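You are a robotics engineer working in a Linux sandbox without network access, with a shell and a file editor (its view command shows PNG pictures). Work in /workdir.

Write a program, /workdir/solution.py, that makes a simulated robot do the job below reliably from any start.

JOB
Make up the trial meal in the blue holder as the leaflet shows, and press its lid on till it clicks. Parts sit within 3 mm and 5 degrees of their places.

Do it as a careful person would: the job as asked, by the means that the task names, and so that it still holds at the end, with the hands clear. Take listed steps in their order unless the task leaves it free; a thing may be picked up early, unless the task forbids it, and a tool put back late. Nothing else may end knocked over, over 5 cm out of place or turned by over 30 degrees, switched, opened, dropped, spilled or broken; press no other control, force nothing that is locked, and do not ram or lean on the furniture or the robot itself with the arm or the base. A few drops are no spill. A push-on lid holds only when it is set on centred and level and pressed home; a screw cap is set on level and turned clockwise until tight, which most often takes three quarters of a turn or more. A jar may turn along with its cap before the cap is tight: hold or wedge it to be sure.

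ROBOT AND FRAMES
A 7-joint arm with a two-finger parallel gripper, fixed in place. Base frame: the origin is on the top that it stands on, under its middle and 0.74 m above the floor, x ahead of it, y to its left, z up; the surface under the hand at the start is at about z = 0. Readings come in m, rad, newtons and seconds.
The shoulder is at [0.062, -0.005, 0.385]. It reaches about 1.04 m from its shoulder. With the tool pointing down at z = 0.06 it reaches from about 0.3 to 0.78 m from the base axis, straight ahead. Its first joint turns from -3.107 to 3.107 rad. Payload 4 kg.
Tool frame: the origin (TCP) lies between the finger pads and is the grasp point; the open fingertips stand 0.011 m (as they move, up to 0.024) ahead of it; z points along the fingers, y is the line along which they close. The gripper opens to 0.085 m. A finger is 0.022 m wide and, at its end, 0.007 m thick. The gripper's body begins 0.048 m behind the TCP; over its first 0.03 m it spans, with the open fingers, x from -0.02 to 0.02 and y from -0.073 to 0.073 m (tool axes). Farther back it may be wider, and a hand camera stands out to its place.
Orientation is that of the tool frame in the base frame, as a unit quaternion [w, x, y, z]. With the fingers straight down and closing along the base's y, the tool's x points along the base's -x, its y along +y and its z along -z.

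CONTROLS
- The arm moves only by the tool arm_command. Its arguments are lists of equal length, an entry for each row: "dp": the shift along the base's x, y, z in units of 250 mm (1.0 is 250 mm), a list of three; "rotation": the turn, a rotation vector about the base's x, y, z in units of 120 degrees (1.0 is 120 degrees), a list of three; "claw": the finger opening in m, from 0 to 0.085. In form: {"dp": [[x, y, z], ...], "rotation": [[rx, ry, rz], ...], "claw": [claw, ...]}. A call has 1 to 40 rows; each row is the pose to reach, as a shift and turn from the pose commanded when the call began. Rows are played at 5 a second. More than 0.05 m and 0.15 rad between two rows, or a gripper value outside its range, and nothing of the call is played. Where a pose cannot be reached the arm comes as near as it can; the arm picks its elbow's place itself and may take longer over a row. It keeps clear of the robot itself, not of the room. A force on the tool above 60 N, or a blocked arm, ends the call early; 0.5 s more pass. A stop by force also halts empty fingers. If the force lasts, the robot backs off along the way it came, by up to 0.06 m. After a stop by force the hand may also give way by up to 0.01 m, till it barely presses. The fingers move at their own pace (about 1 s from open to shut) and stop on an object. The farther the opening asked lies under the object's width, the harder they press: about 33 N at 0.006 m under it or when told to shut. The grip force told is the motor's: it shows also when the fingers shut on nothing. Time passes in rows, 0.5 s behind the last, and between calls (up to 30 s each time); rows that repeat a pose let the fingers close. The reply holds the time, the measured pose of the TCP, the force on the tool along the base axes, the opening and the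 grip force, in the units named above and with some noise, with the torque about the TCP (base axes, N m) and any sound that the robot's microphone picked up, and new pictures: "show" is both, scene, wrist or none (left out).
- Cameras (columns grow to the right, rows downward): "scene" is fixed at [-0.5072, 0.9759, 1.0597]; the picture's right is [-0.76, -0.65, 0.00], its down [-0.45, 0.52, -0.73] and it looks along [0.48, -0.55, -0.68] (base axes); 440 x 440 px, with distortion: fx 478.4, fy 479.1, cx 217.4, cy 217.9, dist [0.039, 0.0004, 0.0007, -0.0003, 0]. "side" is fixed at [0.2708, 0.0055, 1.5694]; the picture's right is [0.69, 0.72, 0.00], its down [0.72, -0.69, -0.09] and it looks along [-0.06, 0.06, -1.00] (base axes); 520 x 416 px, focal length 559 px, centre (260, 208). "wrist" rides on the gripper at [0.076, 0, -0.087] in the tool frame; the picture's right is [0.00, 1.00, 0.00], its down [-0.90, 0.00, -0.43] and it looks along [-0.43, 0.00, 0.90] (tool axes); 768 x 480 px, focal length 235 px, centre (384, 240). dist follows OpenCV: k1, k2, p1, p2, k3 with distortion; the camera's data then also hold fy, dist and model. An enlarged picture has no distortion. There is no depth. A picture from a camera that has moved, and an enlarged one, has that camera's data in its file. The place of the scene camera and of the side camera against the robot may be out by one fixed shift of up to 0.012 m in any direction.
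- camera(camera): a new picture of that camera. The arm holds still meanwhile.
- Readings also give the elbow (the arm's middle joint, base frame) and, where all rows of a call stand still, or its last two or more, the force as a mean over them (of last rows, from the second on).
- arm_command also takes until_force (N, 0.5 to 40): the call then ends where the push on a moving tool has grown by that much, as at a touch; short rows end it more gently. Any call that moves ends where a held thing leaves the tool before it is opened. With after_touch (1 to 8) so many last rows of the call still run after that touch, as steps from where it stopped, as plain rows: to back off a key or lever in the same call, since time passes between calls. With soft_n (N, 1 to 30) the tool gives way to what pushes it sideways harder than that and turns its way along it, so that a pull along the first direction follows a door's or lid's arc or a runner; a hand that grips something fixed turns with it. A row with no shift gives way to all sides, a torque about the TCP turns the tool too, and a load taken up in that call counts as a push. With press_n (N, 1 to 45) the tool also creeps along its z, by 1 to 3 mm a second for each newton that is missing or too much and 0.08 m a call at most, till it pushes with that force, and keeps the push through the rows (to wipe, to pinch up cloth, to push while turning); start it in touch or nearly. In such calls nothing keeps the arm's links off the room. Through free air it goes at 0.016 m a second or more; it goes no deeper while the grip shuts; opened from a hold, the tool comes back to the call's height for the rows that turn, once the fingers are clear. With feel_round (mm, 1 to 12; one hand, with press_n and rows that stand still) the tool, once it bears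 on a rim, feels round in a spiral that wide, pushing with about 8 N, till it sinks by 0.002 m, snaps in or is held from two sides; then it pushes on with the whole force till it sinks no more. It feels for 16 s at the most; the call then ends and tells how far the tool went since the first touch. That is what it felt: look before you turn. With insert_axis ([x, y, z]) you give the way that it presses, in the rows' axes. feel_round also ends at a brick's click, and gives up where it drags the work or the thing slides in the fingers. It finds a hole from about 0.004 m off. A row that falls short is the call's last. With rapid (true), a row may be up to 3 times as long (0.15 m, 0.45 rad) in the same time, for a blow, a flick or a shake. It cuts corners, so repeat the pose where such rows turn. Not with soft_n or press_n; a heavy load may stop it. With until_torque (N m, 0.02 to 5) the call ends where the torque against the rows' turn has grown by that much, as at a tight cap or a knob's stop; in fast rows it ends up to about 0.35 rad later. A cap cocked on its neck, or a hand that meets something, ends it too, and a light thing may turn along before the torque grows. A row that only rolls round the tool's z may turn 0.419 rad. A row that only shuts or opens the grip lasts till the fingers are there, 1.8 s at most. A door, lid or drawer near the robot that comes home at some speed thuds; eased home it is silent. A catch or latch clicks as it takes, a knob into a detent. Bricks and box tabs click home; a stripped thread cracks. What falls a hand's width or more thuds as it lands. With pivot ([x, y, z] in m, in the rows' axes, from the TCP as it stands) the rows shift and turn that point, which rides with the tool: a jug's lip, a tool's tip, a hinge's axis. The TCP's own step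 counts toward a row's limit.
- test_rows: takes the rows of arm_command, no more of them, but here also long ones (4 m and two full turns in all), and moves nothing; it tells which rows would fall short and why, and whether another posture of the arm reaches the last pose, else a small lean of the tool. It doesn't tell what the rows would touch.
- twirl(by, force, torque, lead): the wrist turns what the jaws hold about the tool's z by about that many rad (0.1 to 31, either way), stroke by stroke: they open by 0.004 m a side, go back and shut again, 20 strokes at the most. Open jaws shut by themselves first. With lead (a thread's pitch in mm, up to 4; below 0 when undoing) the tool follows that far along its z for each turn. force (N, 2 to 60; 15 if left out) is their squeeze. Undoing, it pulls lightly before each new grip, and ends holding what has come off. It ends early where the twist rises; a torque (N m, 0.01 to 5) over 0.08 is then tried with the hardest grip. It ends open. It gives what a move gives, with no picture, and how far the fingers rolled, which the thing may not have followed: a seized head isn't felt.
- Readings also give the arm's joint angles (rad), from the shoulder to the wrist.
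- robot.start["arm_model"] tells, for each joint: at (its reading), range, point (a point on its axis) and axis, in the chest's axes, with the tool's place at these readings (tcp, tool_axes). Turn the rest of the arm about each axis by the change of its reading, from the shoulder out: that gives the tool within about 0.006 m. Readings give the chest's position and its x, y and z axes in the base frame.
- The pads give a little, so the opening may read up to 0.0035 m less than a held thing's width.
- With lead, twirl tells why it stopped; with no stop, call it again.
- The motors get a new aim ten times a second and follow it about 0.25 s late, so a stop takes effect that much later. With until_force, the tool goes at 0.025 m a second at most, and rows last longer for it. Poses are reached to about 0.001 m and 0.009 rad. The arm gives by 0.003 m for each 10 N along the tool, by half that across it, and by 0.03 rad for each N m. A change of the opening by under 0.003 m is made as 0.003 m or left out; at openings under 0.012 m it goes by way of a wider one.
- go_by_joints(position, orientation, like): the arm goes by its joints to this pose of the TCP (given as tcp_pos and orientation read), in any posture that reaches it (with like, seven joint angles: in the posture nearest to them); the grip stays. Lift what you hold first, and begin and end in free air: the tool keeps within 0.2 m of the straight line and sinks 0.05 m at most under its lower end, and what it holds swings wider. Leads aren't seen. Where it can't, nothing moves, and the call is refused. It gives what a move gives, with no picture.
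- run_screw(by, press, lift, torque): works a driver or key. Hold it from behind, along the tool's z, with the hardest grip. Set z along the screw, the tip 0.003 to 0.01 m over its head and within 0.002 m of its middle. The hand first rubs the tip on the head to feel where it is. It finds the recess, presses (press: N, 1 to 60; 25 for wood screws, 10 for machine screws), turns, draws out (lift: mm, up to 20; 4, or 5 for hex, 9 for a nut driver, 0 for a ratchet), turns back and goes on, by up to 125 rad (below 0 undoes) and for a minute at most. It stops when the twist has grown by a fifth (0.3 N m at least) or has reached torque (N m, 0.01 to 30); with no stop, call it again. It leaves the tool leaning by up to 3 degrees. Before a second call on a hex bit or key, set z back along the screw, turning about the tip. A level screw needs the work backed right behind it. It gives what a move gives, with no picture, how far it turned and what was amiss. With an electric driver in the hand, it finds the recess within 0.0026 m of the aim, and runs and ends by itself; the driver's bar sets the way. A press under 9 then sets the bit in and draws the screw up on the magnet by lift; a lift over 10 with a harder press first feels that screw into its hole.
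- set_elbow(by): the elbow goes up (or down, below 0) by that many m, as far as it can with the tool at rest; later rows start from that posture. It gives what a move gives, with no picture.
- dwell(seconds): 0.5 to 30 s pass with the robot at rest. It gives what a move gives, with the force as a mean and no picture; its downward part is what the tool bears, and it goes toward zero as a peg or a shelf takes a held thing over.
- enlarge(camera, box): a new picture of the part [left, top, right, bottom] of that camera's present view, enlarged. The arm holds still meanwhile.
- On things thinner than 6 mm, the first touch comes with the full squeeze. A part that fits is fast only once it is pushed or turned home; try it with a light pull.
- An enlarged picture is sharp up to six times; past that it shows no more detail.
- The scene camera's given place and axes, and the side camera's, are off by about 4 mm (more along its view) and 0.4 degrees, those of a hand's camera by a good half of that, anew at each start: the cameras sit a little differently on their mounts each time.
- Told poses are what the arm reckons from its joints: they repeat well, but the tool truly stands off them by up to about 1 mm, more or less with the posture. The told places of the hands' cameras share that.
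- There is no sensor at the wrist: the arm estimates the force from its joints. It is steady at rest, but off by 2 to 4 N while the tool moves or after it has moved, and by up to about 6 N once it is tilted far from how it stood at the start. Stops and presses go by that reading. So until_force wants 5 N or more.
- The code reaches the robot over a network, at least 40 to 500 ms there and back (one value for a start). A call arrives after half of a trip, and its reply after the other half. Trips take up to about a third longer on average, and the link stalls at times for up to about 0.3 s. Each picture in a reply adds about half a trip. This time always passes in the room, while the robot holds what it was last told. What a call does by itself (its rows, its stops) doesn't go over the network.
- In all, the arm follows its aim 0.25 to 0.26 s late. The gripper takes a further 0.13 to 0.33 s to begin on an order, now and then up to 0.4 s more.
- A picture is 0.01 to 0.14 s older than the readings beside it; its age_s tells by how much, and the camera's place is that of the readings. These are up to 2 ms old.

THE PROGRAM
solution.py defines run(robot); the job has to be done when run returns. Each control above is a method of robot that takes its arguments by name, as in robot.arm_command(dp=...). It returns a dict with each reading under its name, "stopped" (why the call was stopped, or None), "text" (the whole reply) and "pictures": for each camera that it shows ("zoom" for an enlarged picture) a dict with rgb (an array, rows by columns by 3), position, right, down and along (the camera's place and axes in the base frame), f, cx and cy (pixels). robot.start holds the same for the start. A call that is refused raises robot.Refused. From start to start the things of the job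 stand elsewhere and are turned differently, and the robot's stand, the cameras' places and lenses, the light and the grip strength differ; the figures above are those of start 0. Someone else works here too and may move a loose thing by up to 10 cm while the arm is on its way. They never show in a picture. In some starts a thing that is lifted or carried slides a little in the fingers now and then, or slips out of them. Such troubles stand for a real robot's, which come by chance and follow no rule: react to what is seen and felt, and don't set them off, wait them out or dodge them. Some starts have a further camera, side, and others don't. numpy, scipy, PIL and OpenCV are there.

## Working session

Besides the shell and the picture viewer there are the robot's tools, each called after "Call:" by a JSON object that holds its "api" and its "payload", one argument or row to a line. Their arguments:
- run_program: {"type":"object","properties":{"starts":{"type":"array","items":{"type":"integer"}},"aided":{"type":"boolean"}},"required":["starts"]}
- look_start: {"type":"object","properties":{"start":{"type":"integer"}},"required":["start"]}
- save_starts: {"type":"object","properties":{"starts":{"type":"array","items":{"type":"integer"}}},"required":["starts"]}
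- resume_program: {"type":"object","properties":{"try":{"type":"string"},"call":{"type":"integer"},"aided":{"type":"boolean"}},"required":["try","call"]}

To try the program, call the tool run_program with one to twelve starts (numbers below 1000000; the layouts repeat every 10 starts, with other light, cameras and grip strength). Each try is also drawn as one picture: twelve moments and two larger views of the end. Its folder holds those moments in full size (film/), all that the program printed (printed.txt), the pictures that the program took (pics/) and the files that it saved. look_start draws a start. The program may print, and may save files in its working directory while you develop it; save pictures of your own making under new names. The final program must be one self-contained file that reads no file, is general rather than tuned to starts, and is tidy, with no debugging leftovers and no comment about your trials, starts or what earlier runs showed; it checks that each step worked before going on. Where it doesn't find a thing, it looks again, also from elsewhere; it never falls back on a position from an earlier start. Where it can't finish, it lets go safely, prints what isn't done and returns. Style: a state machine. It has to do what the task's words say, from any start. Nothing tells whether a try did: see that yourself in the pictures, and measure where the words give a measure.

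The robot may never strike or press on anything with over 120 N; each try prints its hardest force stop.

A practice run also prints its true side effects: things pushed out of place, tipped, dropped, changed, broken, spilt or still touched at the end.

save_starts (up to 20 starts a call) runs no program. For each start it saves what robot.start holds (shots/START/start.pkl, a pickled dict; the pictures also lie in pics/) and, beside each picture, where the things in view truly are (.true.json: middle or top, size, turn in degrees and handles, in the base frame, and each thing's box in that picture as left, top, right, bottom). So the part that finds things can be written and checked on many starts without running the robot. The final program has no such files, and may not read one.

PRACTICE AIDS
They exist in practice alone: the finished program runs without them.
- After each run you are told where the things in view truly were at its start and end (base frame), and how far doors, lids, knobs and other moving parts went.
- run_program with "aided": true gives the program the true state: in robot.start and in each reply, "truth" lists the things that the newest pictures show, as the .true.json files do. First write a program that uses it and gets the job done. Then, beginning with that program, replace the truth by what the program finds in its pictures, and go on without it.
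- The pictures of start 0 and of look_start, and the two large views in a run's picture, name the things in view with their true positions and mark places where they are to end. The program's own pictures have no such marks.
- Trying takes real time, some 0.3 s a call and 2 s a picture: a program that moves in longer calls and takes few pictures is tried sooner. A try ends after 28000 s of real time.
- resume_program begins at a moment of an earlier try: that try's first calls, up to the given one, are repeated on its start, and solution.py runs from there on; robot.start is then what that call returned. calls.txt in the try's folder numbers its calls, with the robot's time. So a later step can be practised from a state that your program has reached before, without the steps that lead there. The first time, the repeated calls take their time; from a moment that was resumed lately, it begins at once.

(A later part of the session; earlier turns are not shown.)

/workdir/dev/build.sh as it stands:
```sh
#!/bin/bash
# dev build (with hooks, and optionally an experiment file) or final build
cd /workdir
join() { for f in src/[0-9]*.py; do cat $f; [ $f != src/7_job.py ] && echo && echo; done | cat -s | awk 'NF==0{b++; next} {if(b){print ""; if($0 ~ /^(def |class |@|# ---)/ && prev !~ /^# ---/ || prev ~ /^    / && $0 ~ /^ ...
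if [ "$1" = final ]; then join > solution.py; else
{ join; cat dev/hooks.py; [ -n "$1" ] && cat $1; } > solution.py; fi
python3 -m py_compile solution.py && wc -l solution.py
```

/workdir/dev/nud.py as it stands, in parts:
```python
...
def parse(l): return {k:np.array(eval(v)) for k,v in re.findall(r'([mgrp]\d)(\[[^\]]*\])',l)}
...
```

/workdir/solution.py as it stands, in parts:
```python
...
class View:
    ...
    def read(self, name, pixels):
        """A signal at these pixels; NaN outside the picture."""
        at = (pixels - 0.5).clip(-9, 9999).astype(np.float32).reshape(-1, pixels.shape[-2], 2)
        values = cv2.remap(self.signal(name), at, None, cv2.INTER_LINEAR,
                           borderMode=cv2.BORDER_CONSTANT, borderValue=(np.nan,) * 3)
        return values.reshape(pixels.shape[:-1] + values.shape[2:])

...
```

```bash
cd /workdir && dev/build.sh final && cp -r src src_v10 && cp solution.py dev/final_066.py && awk 'length>100' solution.py | head; wc -l solution.py; python3 -c "import ast;ast.parse(open('solution.py').read())"
```

```text
2095 solution.py
2095 solution.py
```

```bash
cd /workdir && sed -n 1,420p solution.py
```

```text
"""Make up the trial meal in the blue holder and press its lid on.

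All lengths are in metres.  A pose of the hand is [x, y, z, heading, lean, bank]: the heading
points from the fingers to the hand camera, a positive lean tips the wrist that way, and a bank
tips it sideways.  A flat thing has a place [x, y, z, yaw], with a lean and a bank too if it lies
askew; the tray's own axes are u (to the right, facing the leaflet) and v (towards the leaflet).
"""
import itertools
from collections import Counter
from contextlib import suppress
from dataclasses import dataclass, field, replace
from functools import lru_cache

import cv2
import numpy as np
from scipy import ndimage
from scipy.optimize import linear_sum_assignment
from scipy.spatial.transform import Rotation

UP = np.array([0.0, 0.0, 1.0])


# ---------------------------------------------------------------------------------- geometry

def wrap(angle):
    return (angle + np.pi) % (2 * np.pi) - np.pi


def turn(heading, lean=0.0, bank=0.0):
    """Axes, as columns, turned about z, then about their own y, then about their own x."""
    (ch, cl, cb), (sh, sl, sb) = np.cos([heading, lean, bank]), np.sin([heading, lean, bank])
    axes = np.array([(ch * cl, ch * sl * sb - sh * cb, ch * sl * cb + sh * sb),
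                     (sh * cl, sh * sl * sb + ch * cb, sh * sl * cb - ch * sb),
                     (-sl, cl * sb, cl * cb)])
    return np.moveaxis(axes, (0, 1), (-2, -1))


def angles_of(axes):
    """The heading, lean and bank of these axes."""
    return np.array([np.arctan2(axes[1, 0], axes[0, 0]), np.arcsin(-axes[2, 0]),
                     np.arctan2(axes[2, 1], axes[2, 2])])


def put(points, place):
    """Points given in a thing's own axes, in the base frame."""
    return np.asarray(points) @ turn(*place[3:]).T + place[:3]


def local(points, place):
    """Points given in the base frame, in a thing's own axes."""
    return (np.asarray(points) - place[:3]) @ turn(*place[3:])


def within(points, place, half):
    """Whether points lie over the rectangle of this half length and half width at a place."""
    return (np.abs(local(points, place)[..., :2]) < half).all(-1)


def raised(poses, by):
    """Poses or places, so much higher."""
    return poses + np.multiply.outer(by, np.eye(np.shape(poses)[-1])[2])


def corners(*layers):
    """Corners of level rectangles, each given as (half length, half width, height)."""
    return np.array([(i * a, j * b, z) for a, b, z in layers
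                     for i, j in ((-1, -1), (1, -1), (1, 1), (-1, 1))])


def sides_of(outline):
    """The sides of a closed outline, as pairs of points."""
    return list(zip(outline, np.roll(outline, 1, 0)))


def rings(*layers, count=32):
    """Points on level circles, each given as (radius, height)."""
    angles = np.arange(count) * 2 * np.pi / count
    return np.array([(r * np.cos(a), r * np.sin(a), z) for r, z in layers for a in angles])


def around(centre, half):
    """Corners of a flat box round a point."""
    return corners((half, half, -0.012), (half, half, 0.012)) + centre


def apart(a, b):
    """Distance as seen from above."""
    return np.linalg.norm(np.asarray(a)[..., :2] - np.asarray(b)[..., :2], axis=-1)


class Solid:
    """An obstacle: a box, blown up sideways by a radius and then all round by a skin."""

    def __init__(self, centre, half, axes=np.eye(3), radius=0.0, skin=0.0):
        self.centre, self.half, self.axes = np.array(centre), half, axes
        self.radius, self.skin = radius, skin
        self.top = centre[2] + np.abs(axes[2]) @ half + skin + radius * (axes[2, 2] < 1)

    @classmethod
    def block(cls, place, u, v, top, margin=0.0):
        """The block that spans the ranges u and v of a thing's axes, up to a height in it."""
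        half = (np.ptp(u) / 2, np.ptp(v) / 2, top + margin)
        return cls(put((np.mean(u), np.mean(v), 0), place), half, turn(place[3]), margin)

    def distance(self, points):
        x, y, z = np.moveaxis(np.abs((points - self.centre) @ self.axes) - self.half, -1, 0)
        flat = np.hypot(x.clip(0), y.clip(0)) + np.maximum(x, y).clip(None, 0) - self.radius
        return np.hypot(flat.clip(0), z.clip(0)) + np.maximum(flat, z).clip(None, 0) - self.skin


# ------------------------------------------------------------------------ the things of the job

HOLDER = corners((0.118, 0.074, 0.0), (0.118, 0.074, 0.0207))
HOLDER_FLOOR, HOLDER_TOP = 0.008, 0.023
TRAY = corners((0.101, 0.057, 0.0), (0.107, 0.063, 0.0365), (0.107, 0.063, 0.038))
TRAY_FLOOR, TRAY_RIM, DIVIDER_TOP = 0.004, 0.038, 0.0205
TRAY_INSIDE = (0.099, 0.055)
DIVIDERS = [((0.001, 0.005), (-0.055, 0.055)), ((0.057, 0.061), (-0.055, 0.055)),
            ((-0.099, 0.001), (-0.017, -0.013))]
LID = corners((0.1105, 0.0665, 0.0), (0.1105, 0.0665, 0.008))
LID_RIM = corners((0.1098, 0.0658, 0.004))      # the middle of the band that its skirt shows as
LID_HANDLE, LID_PLATE, LID_TOP = (0.045, 0.011), 0.009, 0.025
LID_SEAT = 0.031            # height of a closed lid's lower edge over the tray's foot
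LEAFLET_WIDTH, LEAFLET_LENGTH, LEAFLET_LEAN = 0.42, 0.30, np.radians(30)
WORK_AREA = (0.64, 0.48)    # how far from the holder, along u and v, parts are looked for
MAT_TOP = 0.01


@dataclass(eq=False)
class Flat:
    """The tray or the lid, as the camera sees it and the fingers take it."""
    name: str
    body: np.ndarray
    signal: str         # the picture signal in which its edges show
    steep: float        # how much that changes there for each pixel, at the least
    rough: float        # how unevenly they show
    width: float        # of the part that the fingers shut on
    grips: list         # points of that part for the fingertips, each with a heading
    lines: list         # its edges that show from above, as pairs of points


FLAT_TRAY = Flat("tray", TRAY, "dark", 0.03, 0.0005, 0.004,     # taken by a divider
                 [(0.003, 0.003, 0.009, side * np.pi / 2) for side in (1, -1)],
                 sides_of(TRAY[-4:]) + [np.c_[u, v, [DIVIDER_TOP] * 2] for u, v in DIVIDERS])
FLAT_LID = Flat("lid", LID_RIM, "line", 0.005, 0.0008, 0.022,   # taken by its handle
                [(0.007, 0, 0.0125, 0), (-0.007, 0, 0.0125, np.pi)],
                sides_of(LID[:4]) + sides_of(LID[4:]) + sides_of(corners((*LID_HANDLE, LID_TOP))))


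@dataclass(eq=False)
class Food:
    name: str
    signal: str         # the picture signal in which it stands out
    body: np.ndarray    # points on its surface, about the middle of its foot
    squeeze: float      # how much less than its width to ask for: it holds, and leaves no dent
    bites: tuple        # how far under its top the fingertips may take it, the surest first
    bounce: float       # how much a fall speaks against a way to put it down, for each metre
    slots: list         # its places (u, v) in the tray, in an order that leaves the fingers room

    @property
    def on_black(self):
        """The signal in which it stands out from the tray."""
        return "light" if self.signal == "grain" else self.signal

    @property
    def radius(self):
        return self.body[:, 0].max()

    @property
    def height(self):
        return self.body[:, 2].max()


SPHERE = rings(*[(0.015 * np.sin(a), 0.015 - 0.015 * np.cos(a))
                 for a in np.linspace(0, np.pi, 13)], count=24)
PELLET = rings((0.015, 0.0), (0.014, 0.0175), (0.0125, 0.019))
DISC = rings((0.0235, 0.0), (0.0235, 0.022), (0.022, 0.024))
LUMP = rings((0.013, 0.0), (0.0155, 0.003), (0.0155, 0.019), (0.013, 0.022))
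MEATBALL = Food("meatball", "red", SPHERE, 0.0052, (0.020, 0.017, 0.014), 2000,
                [(-0.0823, 0.004), (-0.0823, 0.038), (-0.0157, 0.038),
                 (-0.049, 0.038), (-0.049, 0.004), (-0.0157, 0.004)])
GRAVY = Food("gravy pellet", "red", PELLET, 0.0054, (0.010, 0.0085, 0.007), 900,
             [(-0.0823, -0.036), (-0.0157, -0.036), (-0.049, -0.036)])
RICE = Food("rice portion", "grain", DISC, 0.0044, (0.011, 0.009, 0.007), 900,
            [(0.031, -0.0272), (0.031, 0.0272)])
PEAS = Food("pea portion", "green", LUMP, 0.0023, (0.011, 0.0095, 0.008), 900,
            [(0.080, -0.0363), (0.080, 0.0363), (0.080, 0.0)])
RECIPE = (MEATBALL, GRAVY, RICE, PEAS)      # in the leaflet's order


@dataclass(eq=False)
class Piece:
    """One portion of food where it was last seen; a tilt turns it about its middle."""
    food: Food
    foot: np.ndarray
    score: float = 1.0          # how plainly it showed
    tilt: tuple = (0.0, 0.0)    # rotation vector about the base's x and y
    sure: bool = False          # whether a close look has told what it is
    attempts: int = 0           # how often it has been shoved in vain, or could not be taken

    @property
    def middle(self):
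        return self.foot + UP * self.food.height / 2

    @property
    def axes(self):
        return Rotation.from_rotvec([*self.tilt, 0]).as_matrix()

    @property
    def body(self):
        return (self.food.body - UP * self.food.height / 2) @ self.axes.T + self.middle

    @property
    def top(self):
        body = self.body
        return np.r_[body[body[:, 2] > body[:, 2].max() - 0.002, :2].mean(0), body[:, 2].max()]

    def may_be(self, food):
        return self.food is food or self.food.signal == food.signal and not self.sure

    def solid(self, give=0.0):
        """As an obstacle, which may be counted on to give way sideways by so much."""
        radius, half = self.food.radius - give, self.food.height / 2
        if self.food is MEATBALL:
            return Solid(self.foot, (0, 0, half), skin=radius + 0.0015)
        return Solid(self.middle, (0, 0, half), self.axes, radius, 0.0015)


def walls(place, inside, outside, top, margin):
    (a, b), (c, d) = inside, outside
    spans = [((-c, -a), (-d, d)), ((a, c), (-d, d)), ((-c, c), (-d, -b)), ((-c, c), (b, d))]
    return [Solid.block(place, u, v, top, margin) for u, v in spans]


def holder_solids(place):
    return walls(place, (0.103, 0.059), HOLDER[:, :2].max(0), HOLDER_TOP, 0.002)


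def tray_solids(place):
    return (walls(place, TRAY_INSIDE, TRAY[:, :2].max(0), TRAY_RIM, 0.002)
            + [Solid.block(place, u, v, DIVIDER_TOP, 0.002) for u, v in DIVIDERS]
            + [Solid(place[:3], (*TRAY_INSIDE, TRAY_FLOOR + 0.001), turn(place[3]))])


def lid_solids(place):
    return [Solid(place[:3], (*LID[:, :2].max(0), LID_PLATE + 0.001), turn(place[3]), 0.002),
            Solid(place[:3], (*LID_HANDLE, LID_TOP + 0.002), turn(place[3]), 0.003)]


def leaflet_solids(place):
    axes = turn(place[3]) @ Rotation.from_rotvec([-LEAFLET_LEAN, 0, 0]).as_matrix()
    side = LEAFLET_WIDTH / 2
    board = Solid(place[:3] + axes @ [0, 0.003, LEAFLET_LENGTH / 2],
                  (side, 0.003, LEAFLET_LENGTH / 2 + 0.012), axes, 0.012)
    return [board, Solid.block(place, (-side, side), (0.0, 0.17), 0.006, 0.005)]


# ------------------------------------------------------------------------------------- vision

CAMERA_AT = np.array([0.0757, 0.0, -0.087])
CAMERA_AXES = np.array([[0, 1, 0], [-0.9027, 0, -0.4302], [-0.4302, 0, 0.9027]])
CAMERA_FOCAL, CAMERA_SIZE = 235.2, np.array([768, 480])
FINGERTIPS = np.array([0.0096, 0.0, 0.0237])    # front edge of the shut fingers, in tool axes
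FINGER_ROW = 265    # the fingers show only below this row of the hand camera's picture


class Camera:
    """What is known of the hand camera: its error of mounting and its colour cast."""

    def __init__(self, start):
        told = np.array(start["pictures"]["wrist"]["position"])
        self.shift = told - start["tcp_pos"] - rotation_of(start) @ CAMERA_AT
        self.error = np.zeros(6)
        self.white = np.ones(3, np.float32)


class View:
    """A picture of the hand camera, with the means to go between it and the room."""

    def __init__(self, picture, camera):
        self.camera, self.rgb = camera, np.asarray(picture["rgb"], np.uint8)
        self.focal, self.centre = picture["f"], np.array([picture["cx"], picture["cy"]])
        self.told_axes = Rotation.from_matrix(
            [picture["right"], picture["down"], picture["along"]]).as_matrix()
        self.told_eye = np.array(picture["position"]) - camera.shift
        self.tool_axes = self.told_axes.T @ CAMERA_AXES
        self.tcp = self.told_eye - self.tool_axes @ CAMERA_AT

    @property
    def eye(self):
        return self.told_eye + self.camera.error[:3] @ self.told_axes

    @property
    def axes(self):
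        return Rotation.from_rotvec(self.camera.error[3:]).as_matrix() @ self.told_axes

    def pixels(self, points):
        ahead = (points - self.eye) @ self.axes.T
        return self.centre + self.focal * ahead[..., :2] / ahead[..., 2:].clip(1e-3)

    @lru_cache(maxsize=8)
    def signal(self, name):
        """A picture in which one kind of surface is high, whatever the light."""
        white = self.camera.white
        balanced = np.minimum(self.rgb / white, 250 / white.max())
        r, g, b = cv2.split(cv2.GaussianBlur(balanced, (0, 0), 0.8))
        total, most = r + g + b + 30, np.maximum(np.maximum(r, g), b)
        return {
            "red": lambda: ((r - np.maximum(g, b)) - (g - b).clip(0) / 4).clip(0) / total,
            "green": lambda: (g - np.maximum(r, b)).clip(0) / total.clip(250),
            "blue": lambda: np.minimum(b - g, 2 * (g - r)).clip(0) / total,
            "cream": lambda: 3 * ((np.minimum(r, g) - b) / total).clip(-0.01, 0.03),
            "tint": lambda: (3 * most + 30) / total - 1,
            "light": lambda: np.log(np.minimum(np.minimum(r, g), b) + 20),
            "line": lambda: np.log(total),
            "grain": lambda: grain_of(cv2.GaussianBlur(np.float32(self.rgb), (0, 0), 0.8)),
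            "colour": lambda: np.log(cv2.merge([r, g, b]) + 20),
            "dark": lambda: 1 - (most + 2 * (b - r - 8).clip(0)).clip(45, 255) / 255,
        }[name]()

    def read(self, name, pixels):
        """A signal at these pixels; NaN outside the picture."""
        at = (pixels - 0.5).clip(-9, 9999).astype(np.float32).reshape(-1, pixels.shape[-2], 2)
        values = cv2.remap(self.signal(name), at, None, cv2.INTER_LINEAR,
                           borderMode=cv2.BORDER_CONSTANT, borderValue=(np.nan,) * 3)
        return values.reshape(pixels.shape[:-1] + values.shape[2:])

    def sample(self, name, points):
        return self.read(name, self.pixels(points))


class Outline:
    """The edge points found in a view near the silhouette of a convex body."""

    def __init__(self, view, body, signal, reach, usable=None):
        self.view = view
        self.scale = view.focal / ((body.mean(0) - view.eye) @ view.axes[2])
        seen = view.pixels(body)
        hull = cv2.convexHull(seen.astype(np.float32), returnPoints=False)[:, 0]
        lengths = np.linalg.norm(seen[np.roll(hull, -1)] - seen[hull], axis=1)
        stations = (np.arange(120) + 0.5) / 120 * lengths.sum()
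        side = np.searchsorted(lengths.cumsum(), stations)
        share = 1 - (lengths.cumsum()[side] - stations) / lengths[side]
        self.first, self.second = hull[side], np.roll(hull, -1)[side]
        points = body[self.first] + share[:, None] * (body[self.second] - body[self.first])
        along, outward = self.directions(seen)

        steps = np.linspace(-reach, reach, 49) * self.scale
        band = np.linspace(-0.5, 0.5, 5) * min(lengths.sum() / 120, 0.005 * self.scale)
        comb = (view.pixels(points)[:, None, None] + band[:, None, None] * along[:, None, None]
                + steps[:, None] * outward[:, None, None])
        profile = np.atleast_3d(view.read(signal, comb).mean(1))
        keep = np.isfinite(profile).all((1, 2)) & (True if usable is None else usable(points))
        millimetre = 0.001 * self.scale / (steps[1] - steps[0])
        fall = -ndimage.gaussian_filter1d(np.nan_to_num(profile), max(1.0, 0.4 * millimetre),
                                          axis=1, order=1, mode="nearest")
        fall = (np.abs(fall) if signal == "colour" else fall).sum(2)
        if signal == "line":    # clear plastic shows as a band that may be light or dark
            fall = ndimage.gaussian_filter1d(np.sqrt(np.abs(fall)), 2 * millimetre, mode="constant")
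        rows, peak = np.arange(len(fall)), fall.argmax(1).clip(1, len(steps) - 2)
        before, at, after = (fall[rows, peak + k] for k in (-1, 0, 1))
        fine = (0.5 * (before - after) / np.minimum(before - 2 * at + after, -1e-9)).clip(-1, 1)
        found = comb[rows, 2, peak] + (fine * (steps[1] - steps[0]))[:, None] * outward
        self.sought = keep.sum()
        keep &= at > 0.2 * np.median(at[keep] if keep.any() else at).clip(1e-5)
        self.found, self.first, self.second = found[keep], self.first[keep], self.second[keep]

    def directions(self, seen):
        along = seen[self.second] - seen[self.first]
        along /= np.linalg.norm(along, axis=1, keepdims=True) + 1e-9
        return along, np.stack([along[:, 1], -along[:, 0]], 1)

    def misfit(self, body):
        """How far outside the body's silhouette each edge point lies."""
        seen = self.view.pixels(body)
        return ((self.found - seen[self.first]) * self.directions(seen)[1]).sum(1) / self.scale


def fit_body(views, shape, guess, stages, rough=0.0005, prior=None, usable=None):
    """Fit the parameters of shape(parameters) to its silhouettes in the views.

    Each stage seeks the edges anew, in a signal and within a reach.  prior(parameters) may give
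    further misfits, in standard deviations.  Returns the parameters and the share of the
    silhouettes that lies on edges.
    """
    values = np.array(guess, float)

    def misfits(trial):
        body = shape(trial)
        return np.concatenate([outline.misfit(body) / rough for outline in outlines]
                              + [prior(trial) if prior else [], (trial - guess) / 0.02])

    for signal, reach in stages:
        outlines = [Outline(view, shape(values), signal, reach, usable) for view in views]
        count = sum(len(outline.found) for outline in outlines)
        if count < 15:
            return values, 0.0
        for tolerance in np.geomspace(max(1.0, reach / rough), 1.0, 6):
            now = misfits(values)
            slopes = np.array([misfits(values + step) - now
                               for step in np.eye(len(values)) * 1e-5]).T / 1e-5
            weights = np.ones(len(now))
            weights[:count] = 1 / (1 + (now[:count] / (2 * tolerance)) ** 2)
            values = values - np.linalg.lstsq(slopes * weights[:, None], now * weights)[0]
    body = shape(values)
    return values, np.mean([(np.abs(outline.misfit(body)) < 2.5 * rough).sum()
                            / max(outline.sought, 15) for outline in outlines])


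class Plan:
    """Views laid on one level grid, as a map of a part of the table."""

    def __init__(self, views, place, half, cell, blinds=()):
        u, v = (np.arange(-h, h + cell / 2, cell) for h in half)
        self.points = put(np.stack(np.broadcast_arrays(u, v[:, None], 0.0), -1), place)
        self.views, self.place, self.half, self.cell = views, place, np.array(half), cell
        self.pixels = []
        for view in views:
            pixels = view.pixels(self.points).astype(np.float32)
            for blind in blinds:
```

Call:
{"api": "run_program", "payload": {
  "starts": [77,78,79,80,81,82]
}}

```text
start 77: the program ran to its end; ended at 1933 s after 949 calls; force stops 0; side effects: none; picture: runs/066_start77/film.png
truly, at the start (base frame, m): four-part tray middle [0.506, 0.099, 0.019], turned 131.0 degrees; frozen meatball middle [0.669, 0.188, 0.025], turned -25.0 degrees; frozen meatball middle [0.334, 0.177, 0.015], turned -89.0 degrees; frozen meatball middle [0.656, 0.408, 0.015], turned 153.0 degrees; frozen meatball middle [0.591, 0.198, 0.025], turned -88.0 degrees; frozen meatball middle [0.697, 0.338, 0.015], turned -96.0 degrees; frozen meatball middle [0.728, -0.046, 0.015], turned -5.0 degrees; gravy pellet middle [-0.097, -0.152, 0.01], turned -111.0 degrees; gravy pellet middle [0.172, -0.371, 0.02], turned 22.0 degrees; gravy pellet middle [0.043, -0.253, 0.02], turned -145.0 degrees; rice portion middle [0.253, -0.497, 0.012], turned -90.0 degrees; rice portion middle [0.176, -0.554, 0.012], turned 14.0 degrees; pea portion middle [0.299, -0.388, 0.011], turned -165.0 degrees; pea portion middle [0.195, -0.452, 0.011], turned 112.0 degrees; pea portion middle [-0.085, -0.407, 0.011], turned -160.0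 degrees; clear lid middle [0.176, -0.212, 0.013], turned -43.0 degrees
truly, at the end (base frame, m): four-part tray middle [0.312, -0.027, 0.027], turned -135.0 degrees; frozen meatball middle [0.373, -0.02, 0.027], turned 9.0 degrees; frozen meatball middle [0.349, 0.004, 0.027], turned -97.0 degrees; frozen meatball middle [0.397, 0.003, 0.027], turned 62.0 degrees; frozen meatball middle [0.326, -0.02, 0.027], turned -116.0 degrees; frozen meatball middle [0.372, 0.027, 0.027], turned -83.0 degrees; frozen meatball middle [0.35, -0.044, 0.027], turned -113.0 degrees; gravy pellet middle [0.344, 0.056, 0.021], turned -38.0 degrees; gravy pellet middle [0.32, 0.032, 0.021], turned 36.0 degrees; gravy pellet middle [0.298, 0.009, 0.021], turned -86.0 degrees; rice portion middle [0.309, -0.068, 0.024], turned -53.0 degrees; rice portion middle [0.272, -0.031, 0.024], turned 57.0 degrees; pea portion middle [0.255, -0.084, 0.023], turned -61.0 degrees; pea portion middle [0.228, -0.058, 0.023], turned -78.0 degrees; pea portion middle [0.281, -0.111, 0.023], turned 5.0 degrees; clear lid middle [0.312, -0.027, 0.052], turned 45.0 degrees
fetch_food: stopped in row 5: the held thing left the tool; the commanded pose is now the measured one
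fetch_food: a meatball is not where it was
fetch_food: stopped in row 6: the held thing left the tool; the commanded pose is now the measured one
fetch_food: stopped in row 5: the held thing left the tool; the commanded pose is now the measured one
fetch_food: stopped in row 5: the held thing left the tool; the commanded pose is now the measured one
fetch_food: the fingers did not shut on a rice portion
place_food: stopped in row 8: the held thing left the tool; the commanded pose is now the measured one
fetch_food: stopped in row 6: the held thing left the tool; the commanded pose is now the measured one
The meal is made up and closed.

start 78: the program ran to its end; ended at 1176 s after 593 calls; force stops 0; side effects: none; picture: runs/066_start78/film.png
truly, at the start (base frame, m): four-part tray middle [0.28, 0.376, 0.019], turned -179.0 degrees; frozen meatball middle [0.506, 0.662, 0.015], turned -156.0 degrees; frozen meatball middle [0.503, 0.465, 0.015], turned -142.0 degrees; frozen meatball middle [0.411, 0.486, 0.025], turned -13.0 degrees; frozen meatball middle [0.251, 0.509, 0.025], turned 50.0 degrees; frozen meatball middle [0.076, 0.288, 0.015], turned -37.0 degrees; frozen meatball middle [0.193, 0.528, 0.015], turned -118.0 degrees; gravy pellet middle [0.342, -0.349, 0.01], turned 150.0 degrees; gravy pellet middle [0.248, -0.335, 0.01], turned -173.0 degrees; gravy pellet middle [0.249, -0.27, 0.02], turned -14.0 degrees; rice portion middle [0.458, -0.302, 0.012], turned -170.0 degrees; rice portion middle [0.114, -0.345, 0.012], turned -52.0 degrees; pea portion middle [0.275, -0.21, 0.021], turned 53.0 degrees; pea portion middle [0.509, -0.164, 0.011], turned 55.0 degrees; pea portion middle [0.382, 0.126, 0.011], turned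 -133.0 degrees; clear lid middle [0.29, -0.067, 0.013], turned -4.0 degrees
truly, at the end (base frame, m): four-part tray middle [0.24, 0.149, 0.027], turned -90.0 degrees; frozen meatball middle [0.244, 0.232, 0.027], turned 86.0 degrees; frozen meatball middle [0.278, 0.232, 0.027], turned 133.0 degrees; frozen meatball middle [0.278, 0.199, 0.027], turned 7.0 degrees; frozen meatball middle [0.244, 0.198, 0.027], turned 16.0 degrees; frozen meatball middle [0.276, 0.165, 0.027], turned -127.0 degrees; frozen meatball middle [0.243, 0.166, 0.027], turned -146.0 degrees; gravy pellet middle [0.203, 0.198, 0.021], turned -156.0 degrees; gravy pellet middle [0.204, 0.165, 0.021], turned -100.0 degrees; gravy pellet middle [0.204, 0.231, 0.021], turned 28.0 degrees; rice portion middle [0.268, 0.118, 0.024], turned -156.0 degrees; rice portion middle [0.213, 0.118, 0.024], turned 51.0 degrees; pea portion middle [0.203, 0.069, 0.023], turned 149.0 degrees; pea portion middle [0.241, 0.069, 0.023], turned 150.0 degrees; pea portion middle [0.277, 0.069, 0.023], turned -107.0 degrees; clear lid middle [0.24, 0.149, 0.052], turned 90.0 degrees
fetch_tray: the tray does not show where it was
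place_food: stopped in row 5: the held thing left the tool; the commanded pose is now the measured one
The meal is made up and closed.

start 79: the program ran to its end; ended at 1307 s after 599 calls; force stops 0; side effects: none; picture: runs/066_start79/film.png
truly, at the start (base frame, m): four-part tray middle [0.583, 0.169, 0.019], turned 134.0 degrees; frozen meatball middle [0.323, 0.288, 0.015], turned 148.0 degrees; frozen meatball middle [0.815, 0.319, 0.015], turned -123.0 degrees; frozen meatball middle [0.358, 0.19, 0.015], turned -64.0 degrees; frozen meatball middle [0.651, 0.271, 0.025], turned 128.0 degrees; frozen meatball middle [0.544, 0.372, 0.015], turned -83.0 degrees; frozen meatball middle [0.721, 0.228, 0.025], turned 137.0 degrees; gravy pellet middle [0.008, -0.362, 0.01], turned 80.0 degrees; gravy pellet middle [0.334, -0.333, 0.01], turned -104.0 degrees; gravy pellet middle [0.045, -0.243, 0.02], turned -10.0 degrees; rice portion middle [0.24, -0.457, 0.012], turned 137.0 degrees; pea portion middle [0.123, -0.335, 0.021], turned -46.0 degrees; pea portion middle [0.167, -0.306, 0.021], turned -137.0 degrees; pea portion middle [0.125, -0.421, 0.011], turned -138.0 degrees; clear lid middle [0.261, -0.171, 0.013], turned -45.0 degrees; meat board middle [0.697, 0.277, 0.005], turned -134.0 degrees
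truly, at the end (base frame, m): four-part tray middle [0.381, 0.042, 0.027], turned -135.0 degrees; frozen meatball middle [0.396, 0.049, 0.027], turned 107.0 degrees; frozen meatball middle [0.443, 0.098, 0.027], turned -105.0 degrees; frozen meatball middle [0.418, 0.073, 0.027], turned -95.0 degrees; frozen meatball middle [0.419, 0.027, 0.027], turned 65.0 degrees; frozen meatball middle [0.443, 0.051, 0.027], turned -61.0 degrees; frozen meatball middle [0.467, 0.073, 0.027], turned 66.0 degrees; gravy pellet middle [0.367, 0.079, 0.021], turned 143.0 degrees; gravy pellet middle [0.39, 0.102, 0.021], turned -90.0 degrees; gravy pellet middle [0.414, 0.125, 0.021], turned 37.0 degrees; rice portion middle [0.379, 0.001, 0.024], turned 153.0 degrees; rice portion middle [0.34, 0.039, 0.024], turned -11.0 degrees; pea portion middle [0.35, -0.04, 0.023], turned 98.0 degrees; pea portion middle [0.299, 0.01, 0.023], turned 17.0 degrees; pea portion middle [0.325, -0.015, 0.023], turned -6.0 degrees; clear lid middle [0.381, 0.042, 0.052], turned 45.0 degrees
fetch_tray: stopped in row 6: the held thing left the tool; the commanded pose is now the measured one
seat_tray: stopped in row 5: the held thing left the tool; the commanded pose is now the measured one
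The meal is made up and closed.

start 80: the program ran to its end; ended at 1268 s after 638 calls; force stops 0; side effects: none; picture: runs/066_start80/film.png
truly, at the start (base frame, m): four-part tray middle [0.199, 0.423, 0.019], turned 1.0 degrees; frozen meatball middle [0.106, 0.678, 0.025], turned 57.0 degrees; frozen meatball middle [0.127, 0.619, 0.025], turned 115.0 degrees; frozen meatball middle [0.354, 0.442, 0.015], turned -57.0 degrees; frozen meatball middle [0.418, 0.423, 0.015], turned 11.0 degrees; frozen meatball middle [0.011, 0.453, 0.015], turned 4.0 degrees; frozen meatball middle [0.508, 0.543, 0.015], turned -48.0 degrees; gravy pellet middle [0.472, -0.136, 0.01], turned -159.0 degrees; gravy pellet middle [0.43, -0.189, 0.01], turned -180.0 degrees; gravy pellet middle [0.313, -0.138, 0.02], turned 14.0 degrees; rice portion middle [0.342, -0.268, 0.02], turned -29.0 degrees; rice portion middle [0.057, -0.2, 0.012], turned -4.0 degrees; pea portion middle [0.174, -0.313, 0.011], turned 148.0 degrees; pea portion middle [0.456, -0.242, 0.011], turned -39.0 degrees; pea portion middle [0.222, -0.198, 0.021], turned 122.0 degrees; clear lid middle [0.3, -0.02, 0.013], turned 0.0 degrees
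truly, at the end (base frame, m): four-part tray middle [0.241, 0.201, 0.027], turned -90.0 degrees; frozen meatball middle [0.278, 0.282, 0.027], turned -39.0 degrees; frozen meatball middle [0.244, 0.25, 0.027], turned 57.0 degrees; frozen meatball middle [0.278, 0.25, 0.027], turned -15.0 degrees; frozen meatball middle [0.279, 0.217, 0.027], turned -36.0 degrees; frozen meatball middle [0.243, 0.217, 0.027], turned -40.0 degrees; frozen meatball middle [0.245, 0.283, 0.027], turned -4.0 degrees; gravy pellet middle [0.204, 0.25, 0.021], turned -143.0 degrees; gravy pellet middle [0.204, 0.217, 0.021], turned -153.0 degrees; gravy pellet middle [0.205, 0.283, 0.021], turned 44.0 degrees; rice portion middle [0.268, 0.171, 0.024], turned 42.0 degrees; rice portion middle [0.213, 0.17, 0.024], turned 100.0 degrees; pea portion middle [0.278, 0.12, 0.023], turned -41.0 degrees; pea portion middle [0.241, 0.12, 0.023], turned 68.0 degrees; pea portion middle [0.205, 0.119, 0.023], turned -109.0 degrees; clear lid middle [0.241, 0.201, 0.052], turned 90.0 degrees
place_food: stopped in row 9: the held thing left the tool; the commanded pose is now the measured one
place_food: stopped in row 13: the held thing left the tool; the commanded pose is now the measured one
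The meal is made up and closed.

start 81: the program ran to its end; ended at 1122 s after 543 calls; force stops 0; side effects: none; picture: runs/066_start81/film.png
truly, at the start (base frame, m): four-part tray middle [0.499, 0.113, 0.019], turned 131.0 degrees; frozen meatball middle [0.518, 0.391, 0.015], turned 164.0 degrees; frozen meatball middle [0.632, 0.415, 0.015], turned -58.0 degrees; frozen meatball middle [0.436, -0.095, 0.015], turned 149.0 degrees; frozen meatball middle [0.345, 0.327, 0.015], turned -50.0 degrees; frozen meatball middle [0.655, 0.18, 0.025], turned -169.0 degrees; frozen meatball middle [0.738, 0.276, 0.015], turned 110.0 degrees; gravy pellet middle [0.222, -0.364, 0.01], turned -102.0 degrees; gravy pellet middle [-0.03, -0.325, 0.02], turned 156.0 degrees; gravy pellet middle [0.078, -0.385, 0.02], turned -144.0 degrees; rice portion middle [0.088, -0.509, 0.012], turned -91.0 degrees; rice portion middle [0.014, -0.243, 0.022], turned -68.0 degrees; pea portion middle [0.162, -0.474, 0.011], turned -19.0 degrees; pea portion middle [-0.121, -0.205, 0.011], turned -177.0 degrees; pea portion middle [-0.096, -0.3, 0.011], turned -17.0 degrees; clear lid middle [0.162, -0.205, 0.013], turned -45.0 degrees
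truly, at the end (base frame, m): four-part tray middle [0.311, -0.027, 0.027], turned -135.0 degrees; frozen meatball middle [0.373, -0.021, 0.027], turned 153.0 degrees; frozen meatball middle [0.397, 0.003, 0.027], turned -154.0 degrees; frozen meatball middle [0.348, 0.004, 0.027], turned 165.0 degrees; frozen meatball middle [0.325, -0.019, 0.027], turned -109.0 degrees; frozen meatball middle [0.349, -0.043, 0.027], turned 138.0 degrees; frozen meatball middle [0.373, 0.027, 0.027], turned 141.0 degrees; gravy pellet middle [0.32, 0.033, 0.021], turned -90.0 degrees; gravy pellet middle [0.344, 0.054, 0.021], turned -126.0 degrees; gravy pellet middle [0.297, 0.009, 0.021], turned -84.0 degrees; rice portion middle [0.308, -0.069, 0.024], turned -61.0 degrees; rice portion middle [0.27, -0.031, 0.024], turned 5.0 degrees; pea portion middle [0.255, -0.084, 0.023], turned 81.0 degrees; pea portion middle [0.23, -0.058, 0.023], turned -11.0 degrees; pea portion middle [0.281, -0.109, 0.023], turned 153.0 degrees; clear lid middle [0.311, -0.027, 0.052], turned 45.0 degrees
looking for the rice portion
The meal is made up and closed.

start 82: the program ran to its end; ended at 1441 s after 649 calls; force stops 0; side effects: none; picture: runs/066_start82/film.png
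truly, at the start (base frame, m): four-part tray middle [0.286, 0.446, 0.019], turned 178.0 degrees; frozen meatball middle [0.232, 0.649, 0.025], turned 173.0 degrees; frozen meatball middle [0.016, 0.365, 0.015], turned 79.0 degrees; frozen meatball middle [0.292, 0.761, 0.015], turned 179.0 degrees; frozen meatball middle [0.385, 0.564, 0.025], turned -144.0 degrees; frozen meatball middle [0.069, 0.685, 0.015], turned -170.0 degrees; frozen meatball middle [0.098, 0.362, 0.015], turned -135.0 degrees; gravy pellet middle [0.391, -0.15, 0.02], turned 131.0 degrees; gravy pellet middle [0.242, -0.145, 0.02], turned 177.0 degrees; gravy pellet middle [0.49, -0.171, 0.01], turned 18.0 degrees; rice portion middle [0.39, -0.252, 0.022], turned -135.0 degrees; rice portion middle [0.182, -0.162, 0.022], turned -23.0 degrees; pea portion middle [0.206, -0.347, 0.011], turned 173.0 degrees; pea portion middle [0.066, -0.181, 0.011], turned 144.0 degrees; pea portion middle [0.25, -0.289, 0.011], turned 35.0 degrees; clear lid middle [0.292, -0.039, 0.013], turned -3.0 degrees
truly, at the end (base frame, m): four-part tray middle [0.239, 0.201, 0.027], turned -90.0 degrees; frozen meatball middle [0.244, 0.217, 0.027], turned 146.0 degrees; frozen meatball middle [0.245, 0.249, 0.027], turned 36.0 degrees; frozen meatball middle [0.243, 0.284, 0.027], turned -166.0 degrees; frozen meatball middle [0.278, 0.217, 0.027], turned 154.0 degrees; frozen meatball middle [0.278, 0.282, 0.027], turned 110.0 degrees; frozen meatball middle [0.276, 0.25, 0.027], turned -128.0 degrees; gravy pellet middle [0.204, 0.216, 0.021], turned 162.0 degrees; gravy pellet middle [0.203, 0.283, 0.021], turned -154.0 degrees; gravy pellet middle [0.204, 0.249, 0.021], turned 45.0 degrees; rice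 portion middle [0.268, 0.169, 0.024], turned -75.0 degrees; rice portion middle [0.213, 0.17, 0.024], turned 22.0 degrees; pea portion middle [0.241, 0.12, 0.023], turned -55.0 degrees; pea portion middle [0.204, 0.122, 0.023], turned -51.0 degrees; pea portion middle [0.277, 0.121, 0.023], turned 170.0 degrees; clear lid middle [0.239, 0.201, 0.052], turned 90.0 degrees
fetch_lid: the fingers did not shut on the lid
The meal is made up and closed.
```

```bash
cd /workdir && python3 dev/judge.py <<E
77|312 -27 27 -135|373 -20 27 349 4 27 397 3 27 326 -20 27 372 27 27 350 -44 27 344 56 21 320 32 21 298 9 21 309 -68 24 272 -31 24 255 -84 23 228 -58 23 281 -111 23|312 -27 52 45
78|240 149 27 -90|244 232 27 278 232 27 278 199 27 244 198 27 276 165 27 243 166 27 203 198 21 204 165 21 204 231 21 268 118 24 213 118 24 203 69 23 241 69 23 277 69 23|240 149 52 90
79|381 42 27 -135|396 49 27 443 98 27 418 73 27 419 27 27 443 51 27 467 73 27 367 79 21 390 102 21 414 125 21 379 1 24 340 39 24 350 -40 23 299 10 23 325 -15 23|381 42 52 45
80|241 201 27 -90|278 282 27 244 250 27 278 250 27 279 217 27 243 217 27 245 283 27 204 250 21 204 217 21 205 283 21 268 171 24 213 170 24 278 120 23 241 120 23 205 119 23|241 201 52 90
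81|311 -27 27 -135|373 -21 27 397 3 27 348 4 27 325 -19 27 349 -43 27 373 27 27 320 33 21 344 54 21 297 9 21 308 -69 24 270 -31 24 255 -84 23 230 -58 23 281 -109 23|311 -27 52 45
82|239 201 27 -90|244 217 27 245 249 27 243 284 27 278 217 27 278 282 27 276 250 27 204 216 21 203 283 21 204 249 21 268 169 24 213 170 24 241 120 23 204 122 23 277 121 23|239 201 52 90
E
cat dev/judge.py
```

```text
77 food vs tray 1.8 vs holder 2.1 heights ok True | tray 1.6 z 27.0 yaw 0.0 | lid 0.0 z 52.0 yaw 0.0
78 food vs tray 2.0 vs holder 2.1 heights ok True | tray 1.0 z 27.0 yaw 0.0 | lid 0.0 z 52.0 yaw 0.0
79 food vs tray 1.7 vs holder 1.8 heights ok True | tray 0.9 z 27.0 yaw 0.0 | lid 0.0 z 52.0 yaw 0.0
80 food vs tray 2.0 vs holder 2.2 heights ok True | tray 1.4 z 27.0 yaw 0.0 | lid 0.0 z 52.0 yaw 0.0
81 food vs tray 2.7 vs holder 1.7 heights ok True | tray 1.3 z 27.0 yaw 0.0 | lid 0.0 z 52.0 yaw 0.0
82 food vs tray 2.2 vs holder 2.2 heights ok True | tray 1.4 z 27.0 yaw 0.0 | lid 0.0 z 52.0 yaw 0.0
"""stdin lines: start | tray x y z yaw | 14 x (x y z) | lid x y z yaw   (mm, degrees)"""
import sys, numpy as np
from scipy.optimize import linear_sum_assignment as lsa
HOLD={0:(240,200,-90),2:(240,200,-90),3:(240,200,-90),4:(240,150,-90),8:(240,150,-90),1:(311.1,-28.3,-135),7:(311.1,-28.3,-135),5:(381.8,42.4,-135),6:(381.8,42.4,-135),9:(381.8,42.4,-135)}
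S=[[(u,v) for u in(-82.3,-49,-15.7) for v in(38,4)],[(u,-36) for u in(-82.3,-49,-15.7)],[(31,27.2),(31,-27.2)],[(80,0),(80,36.3),(80,-36.3)]]
Z=[(26,27),(21,22),(24,24),(23,23)]
for l in sys.stdin:
    if not l.strip(): continue
    s,t,f,d=[np.array(p.replace(',',' ').split(),float) for p in l.split('|')]; s=int(s[0]); f=f.reshape(-1,3); assert len(f)==14
    h=HOLD[s%10]; out=[]
    for o in (t[:2],h[:2]):
        a=np.radians(h[2]); uv=(f[:,:2]-o)@np.array([[np.cos(a),-np.sin(a)],[np.sin(a),np.cos(a)]]); k=0; E=[]
        for sl in S:
            D=np.linalg.norm(uv[k:k+len(sl),None]-np.array(sl),axis=2); E+=list(D[lsa(D)]); k+=len(sl)
        out.append(max(E))
    zs=all(z[0]<=x<=z[1] for x,z in zip(f[:,2],[z for z,sl in zip(Z,S) for _ in sl]))
    print(s,f'food vs tray {out[0]:.1f} vs holder {out[1]:.1f} heights ok {zs} | tray {np.hypot(*(t[:2]-h[:2])):.1f} z {t[2]} yaw {t[3]-h[2]} | lid {np.hypot(*(d[:2]-t[:2])):.1f} z {d[2]} yaw {(d[3]-h[2]+90)%180-90}')
```

View /workdir/runs/066_start77/film.png

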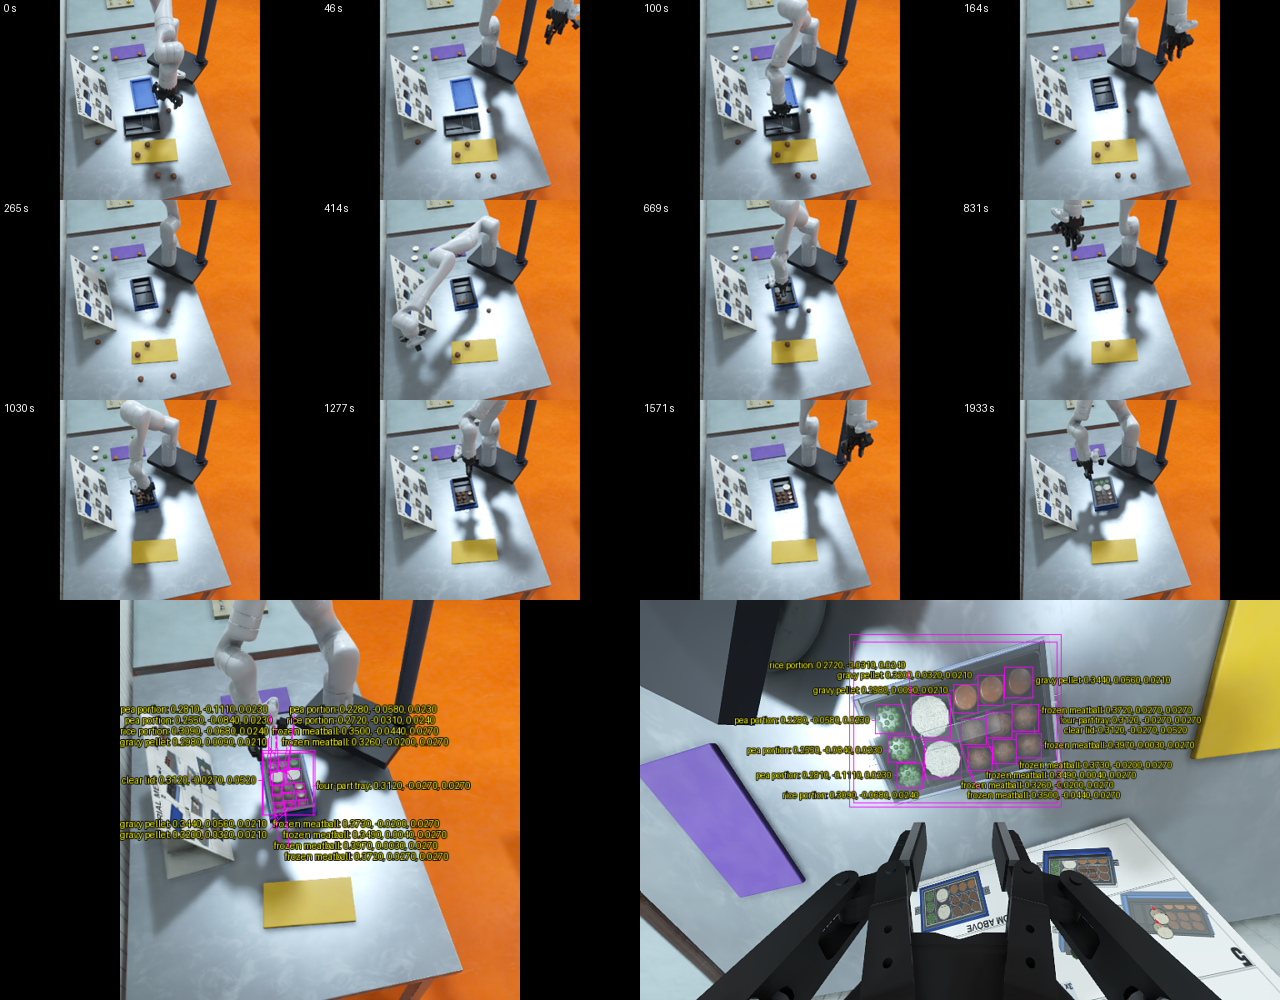

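```bash
cd /workdir && head -5 runs/066_start77/calls.txt | cut -c1-300; grep -n "left the tool" runs/066_start77/calls.txt | cut -c1-300; cat runs/066_start77/printed.txt | head -20
```

```text
1 2.0 s arm_command
2 6.6 s arm_command
3 6.7 s enlarge
4 9.4 s arm_command
5 9.5 s enlarge
fetch_food: stopped in row 5: the held thing left the tool; the commanded pose is now the measured one
fetch_food: a meatball is not where it was
fetch_food: stopped in row 6: the held thing left the tool; the commanded pose is now the measured one
fetch_food: stopped in row 5: the held thing left the tool; the commanded pose is now the measured one
fetch_food: stopped in row 5: the held thing left the tool; the commanded pose is now the measured one
fetch_food: the fingers did not shut on a rice portion
place_food: stopped in row 8: the held thing left the tool; the commanded pose is now the measured one
fetch_food: stopped in row 6: the held thing left the tool; the commanded pose is now the measured one
The meal is made up and closed.
```

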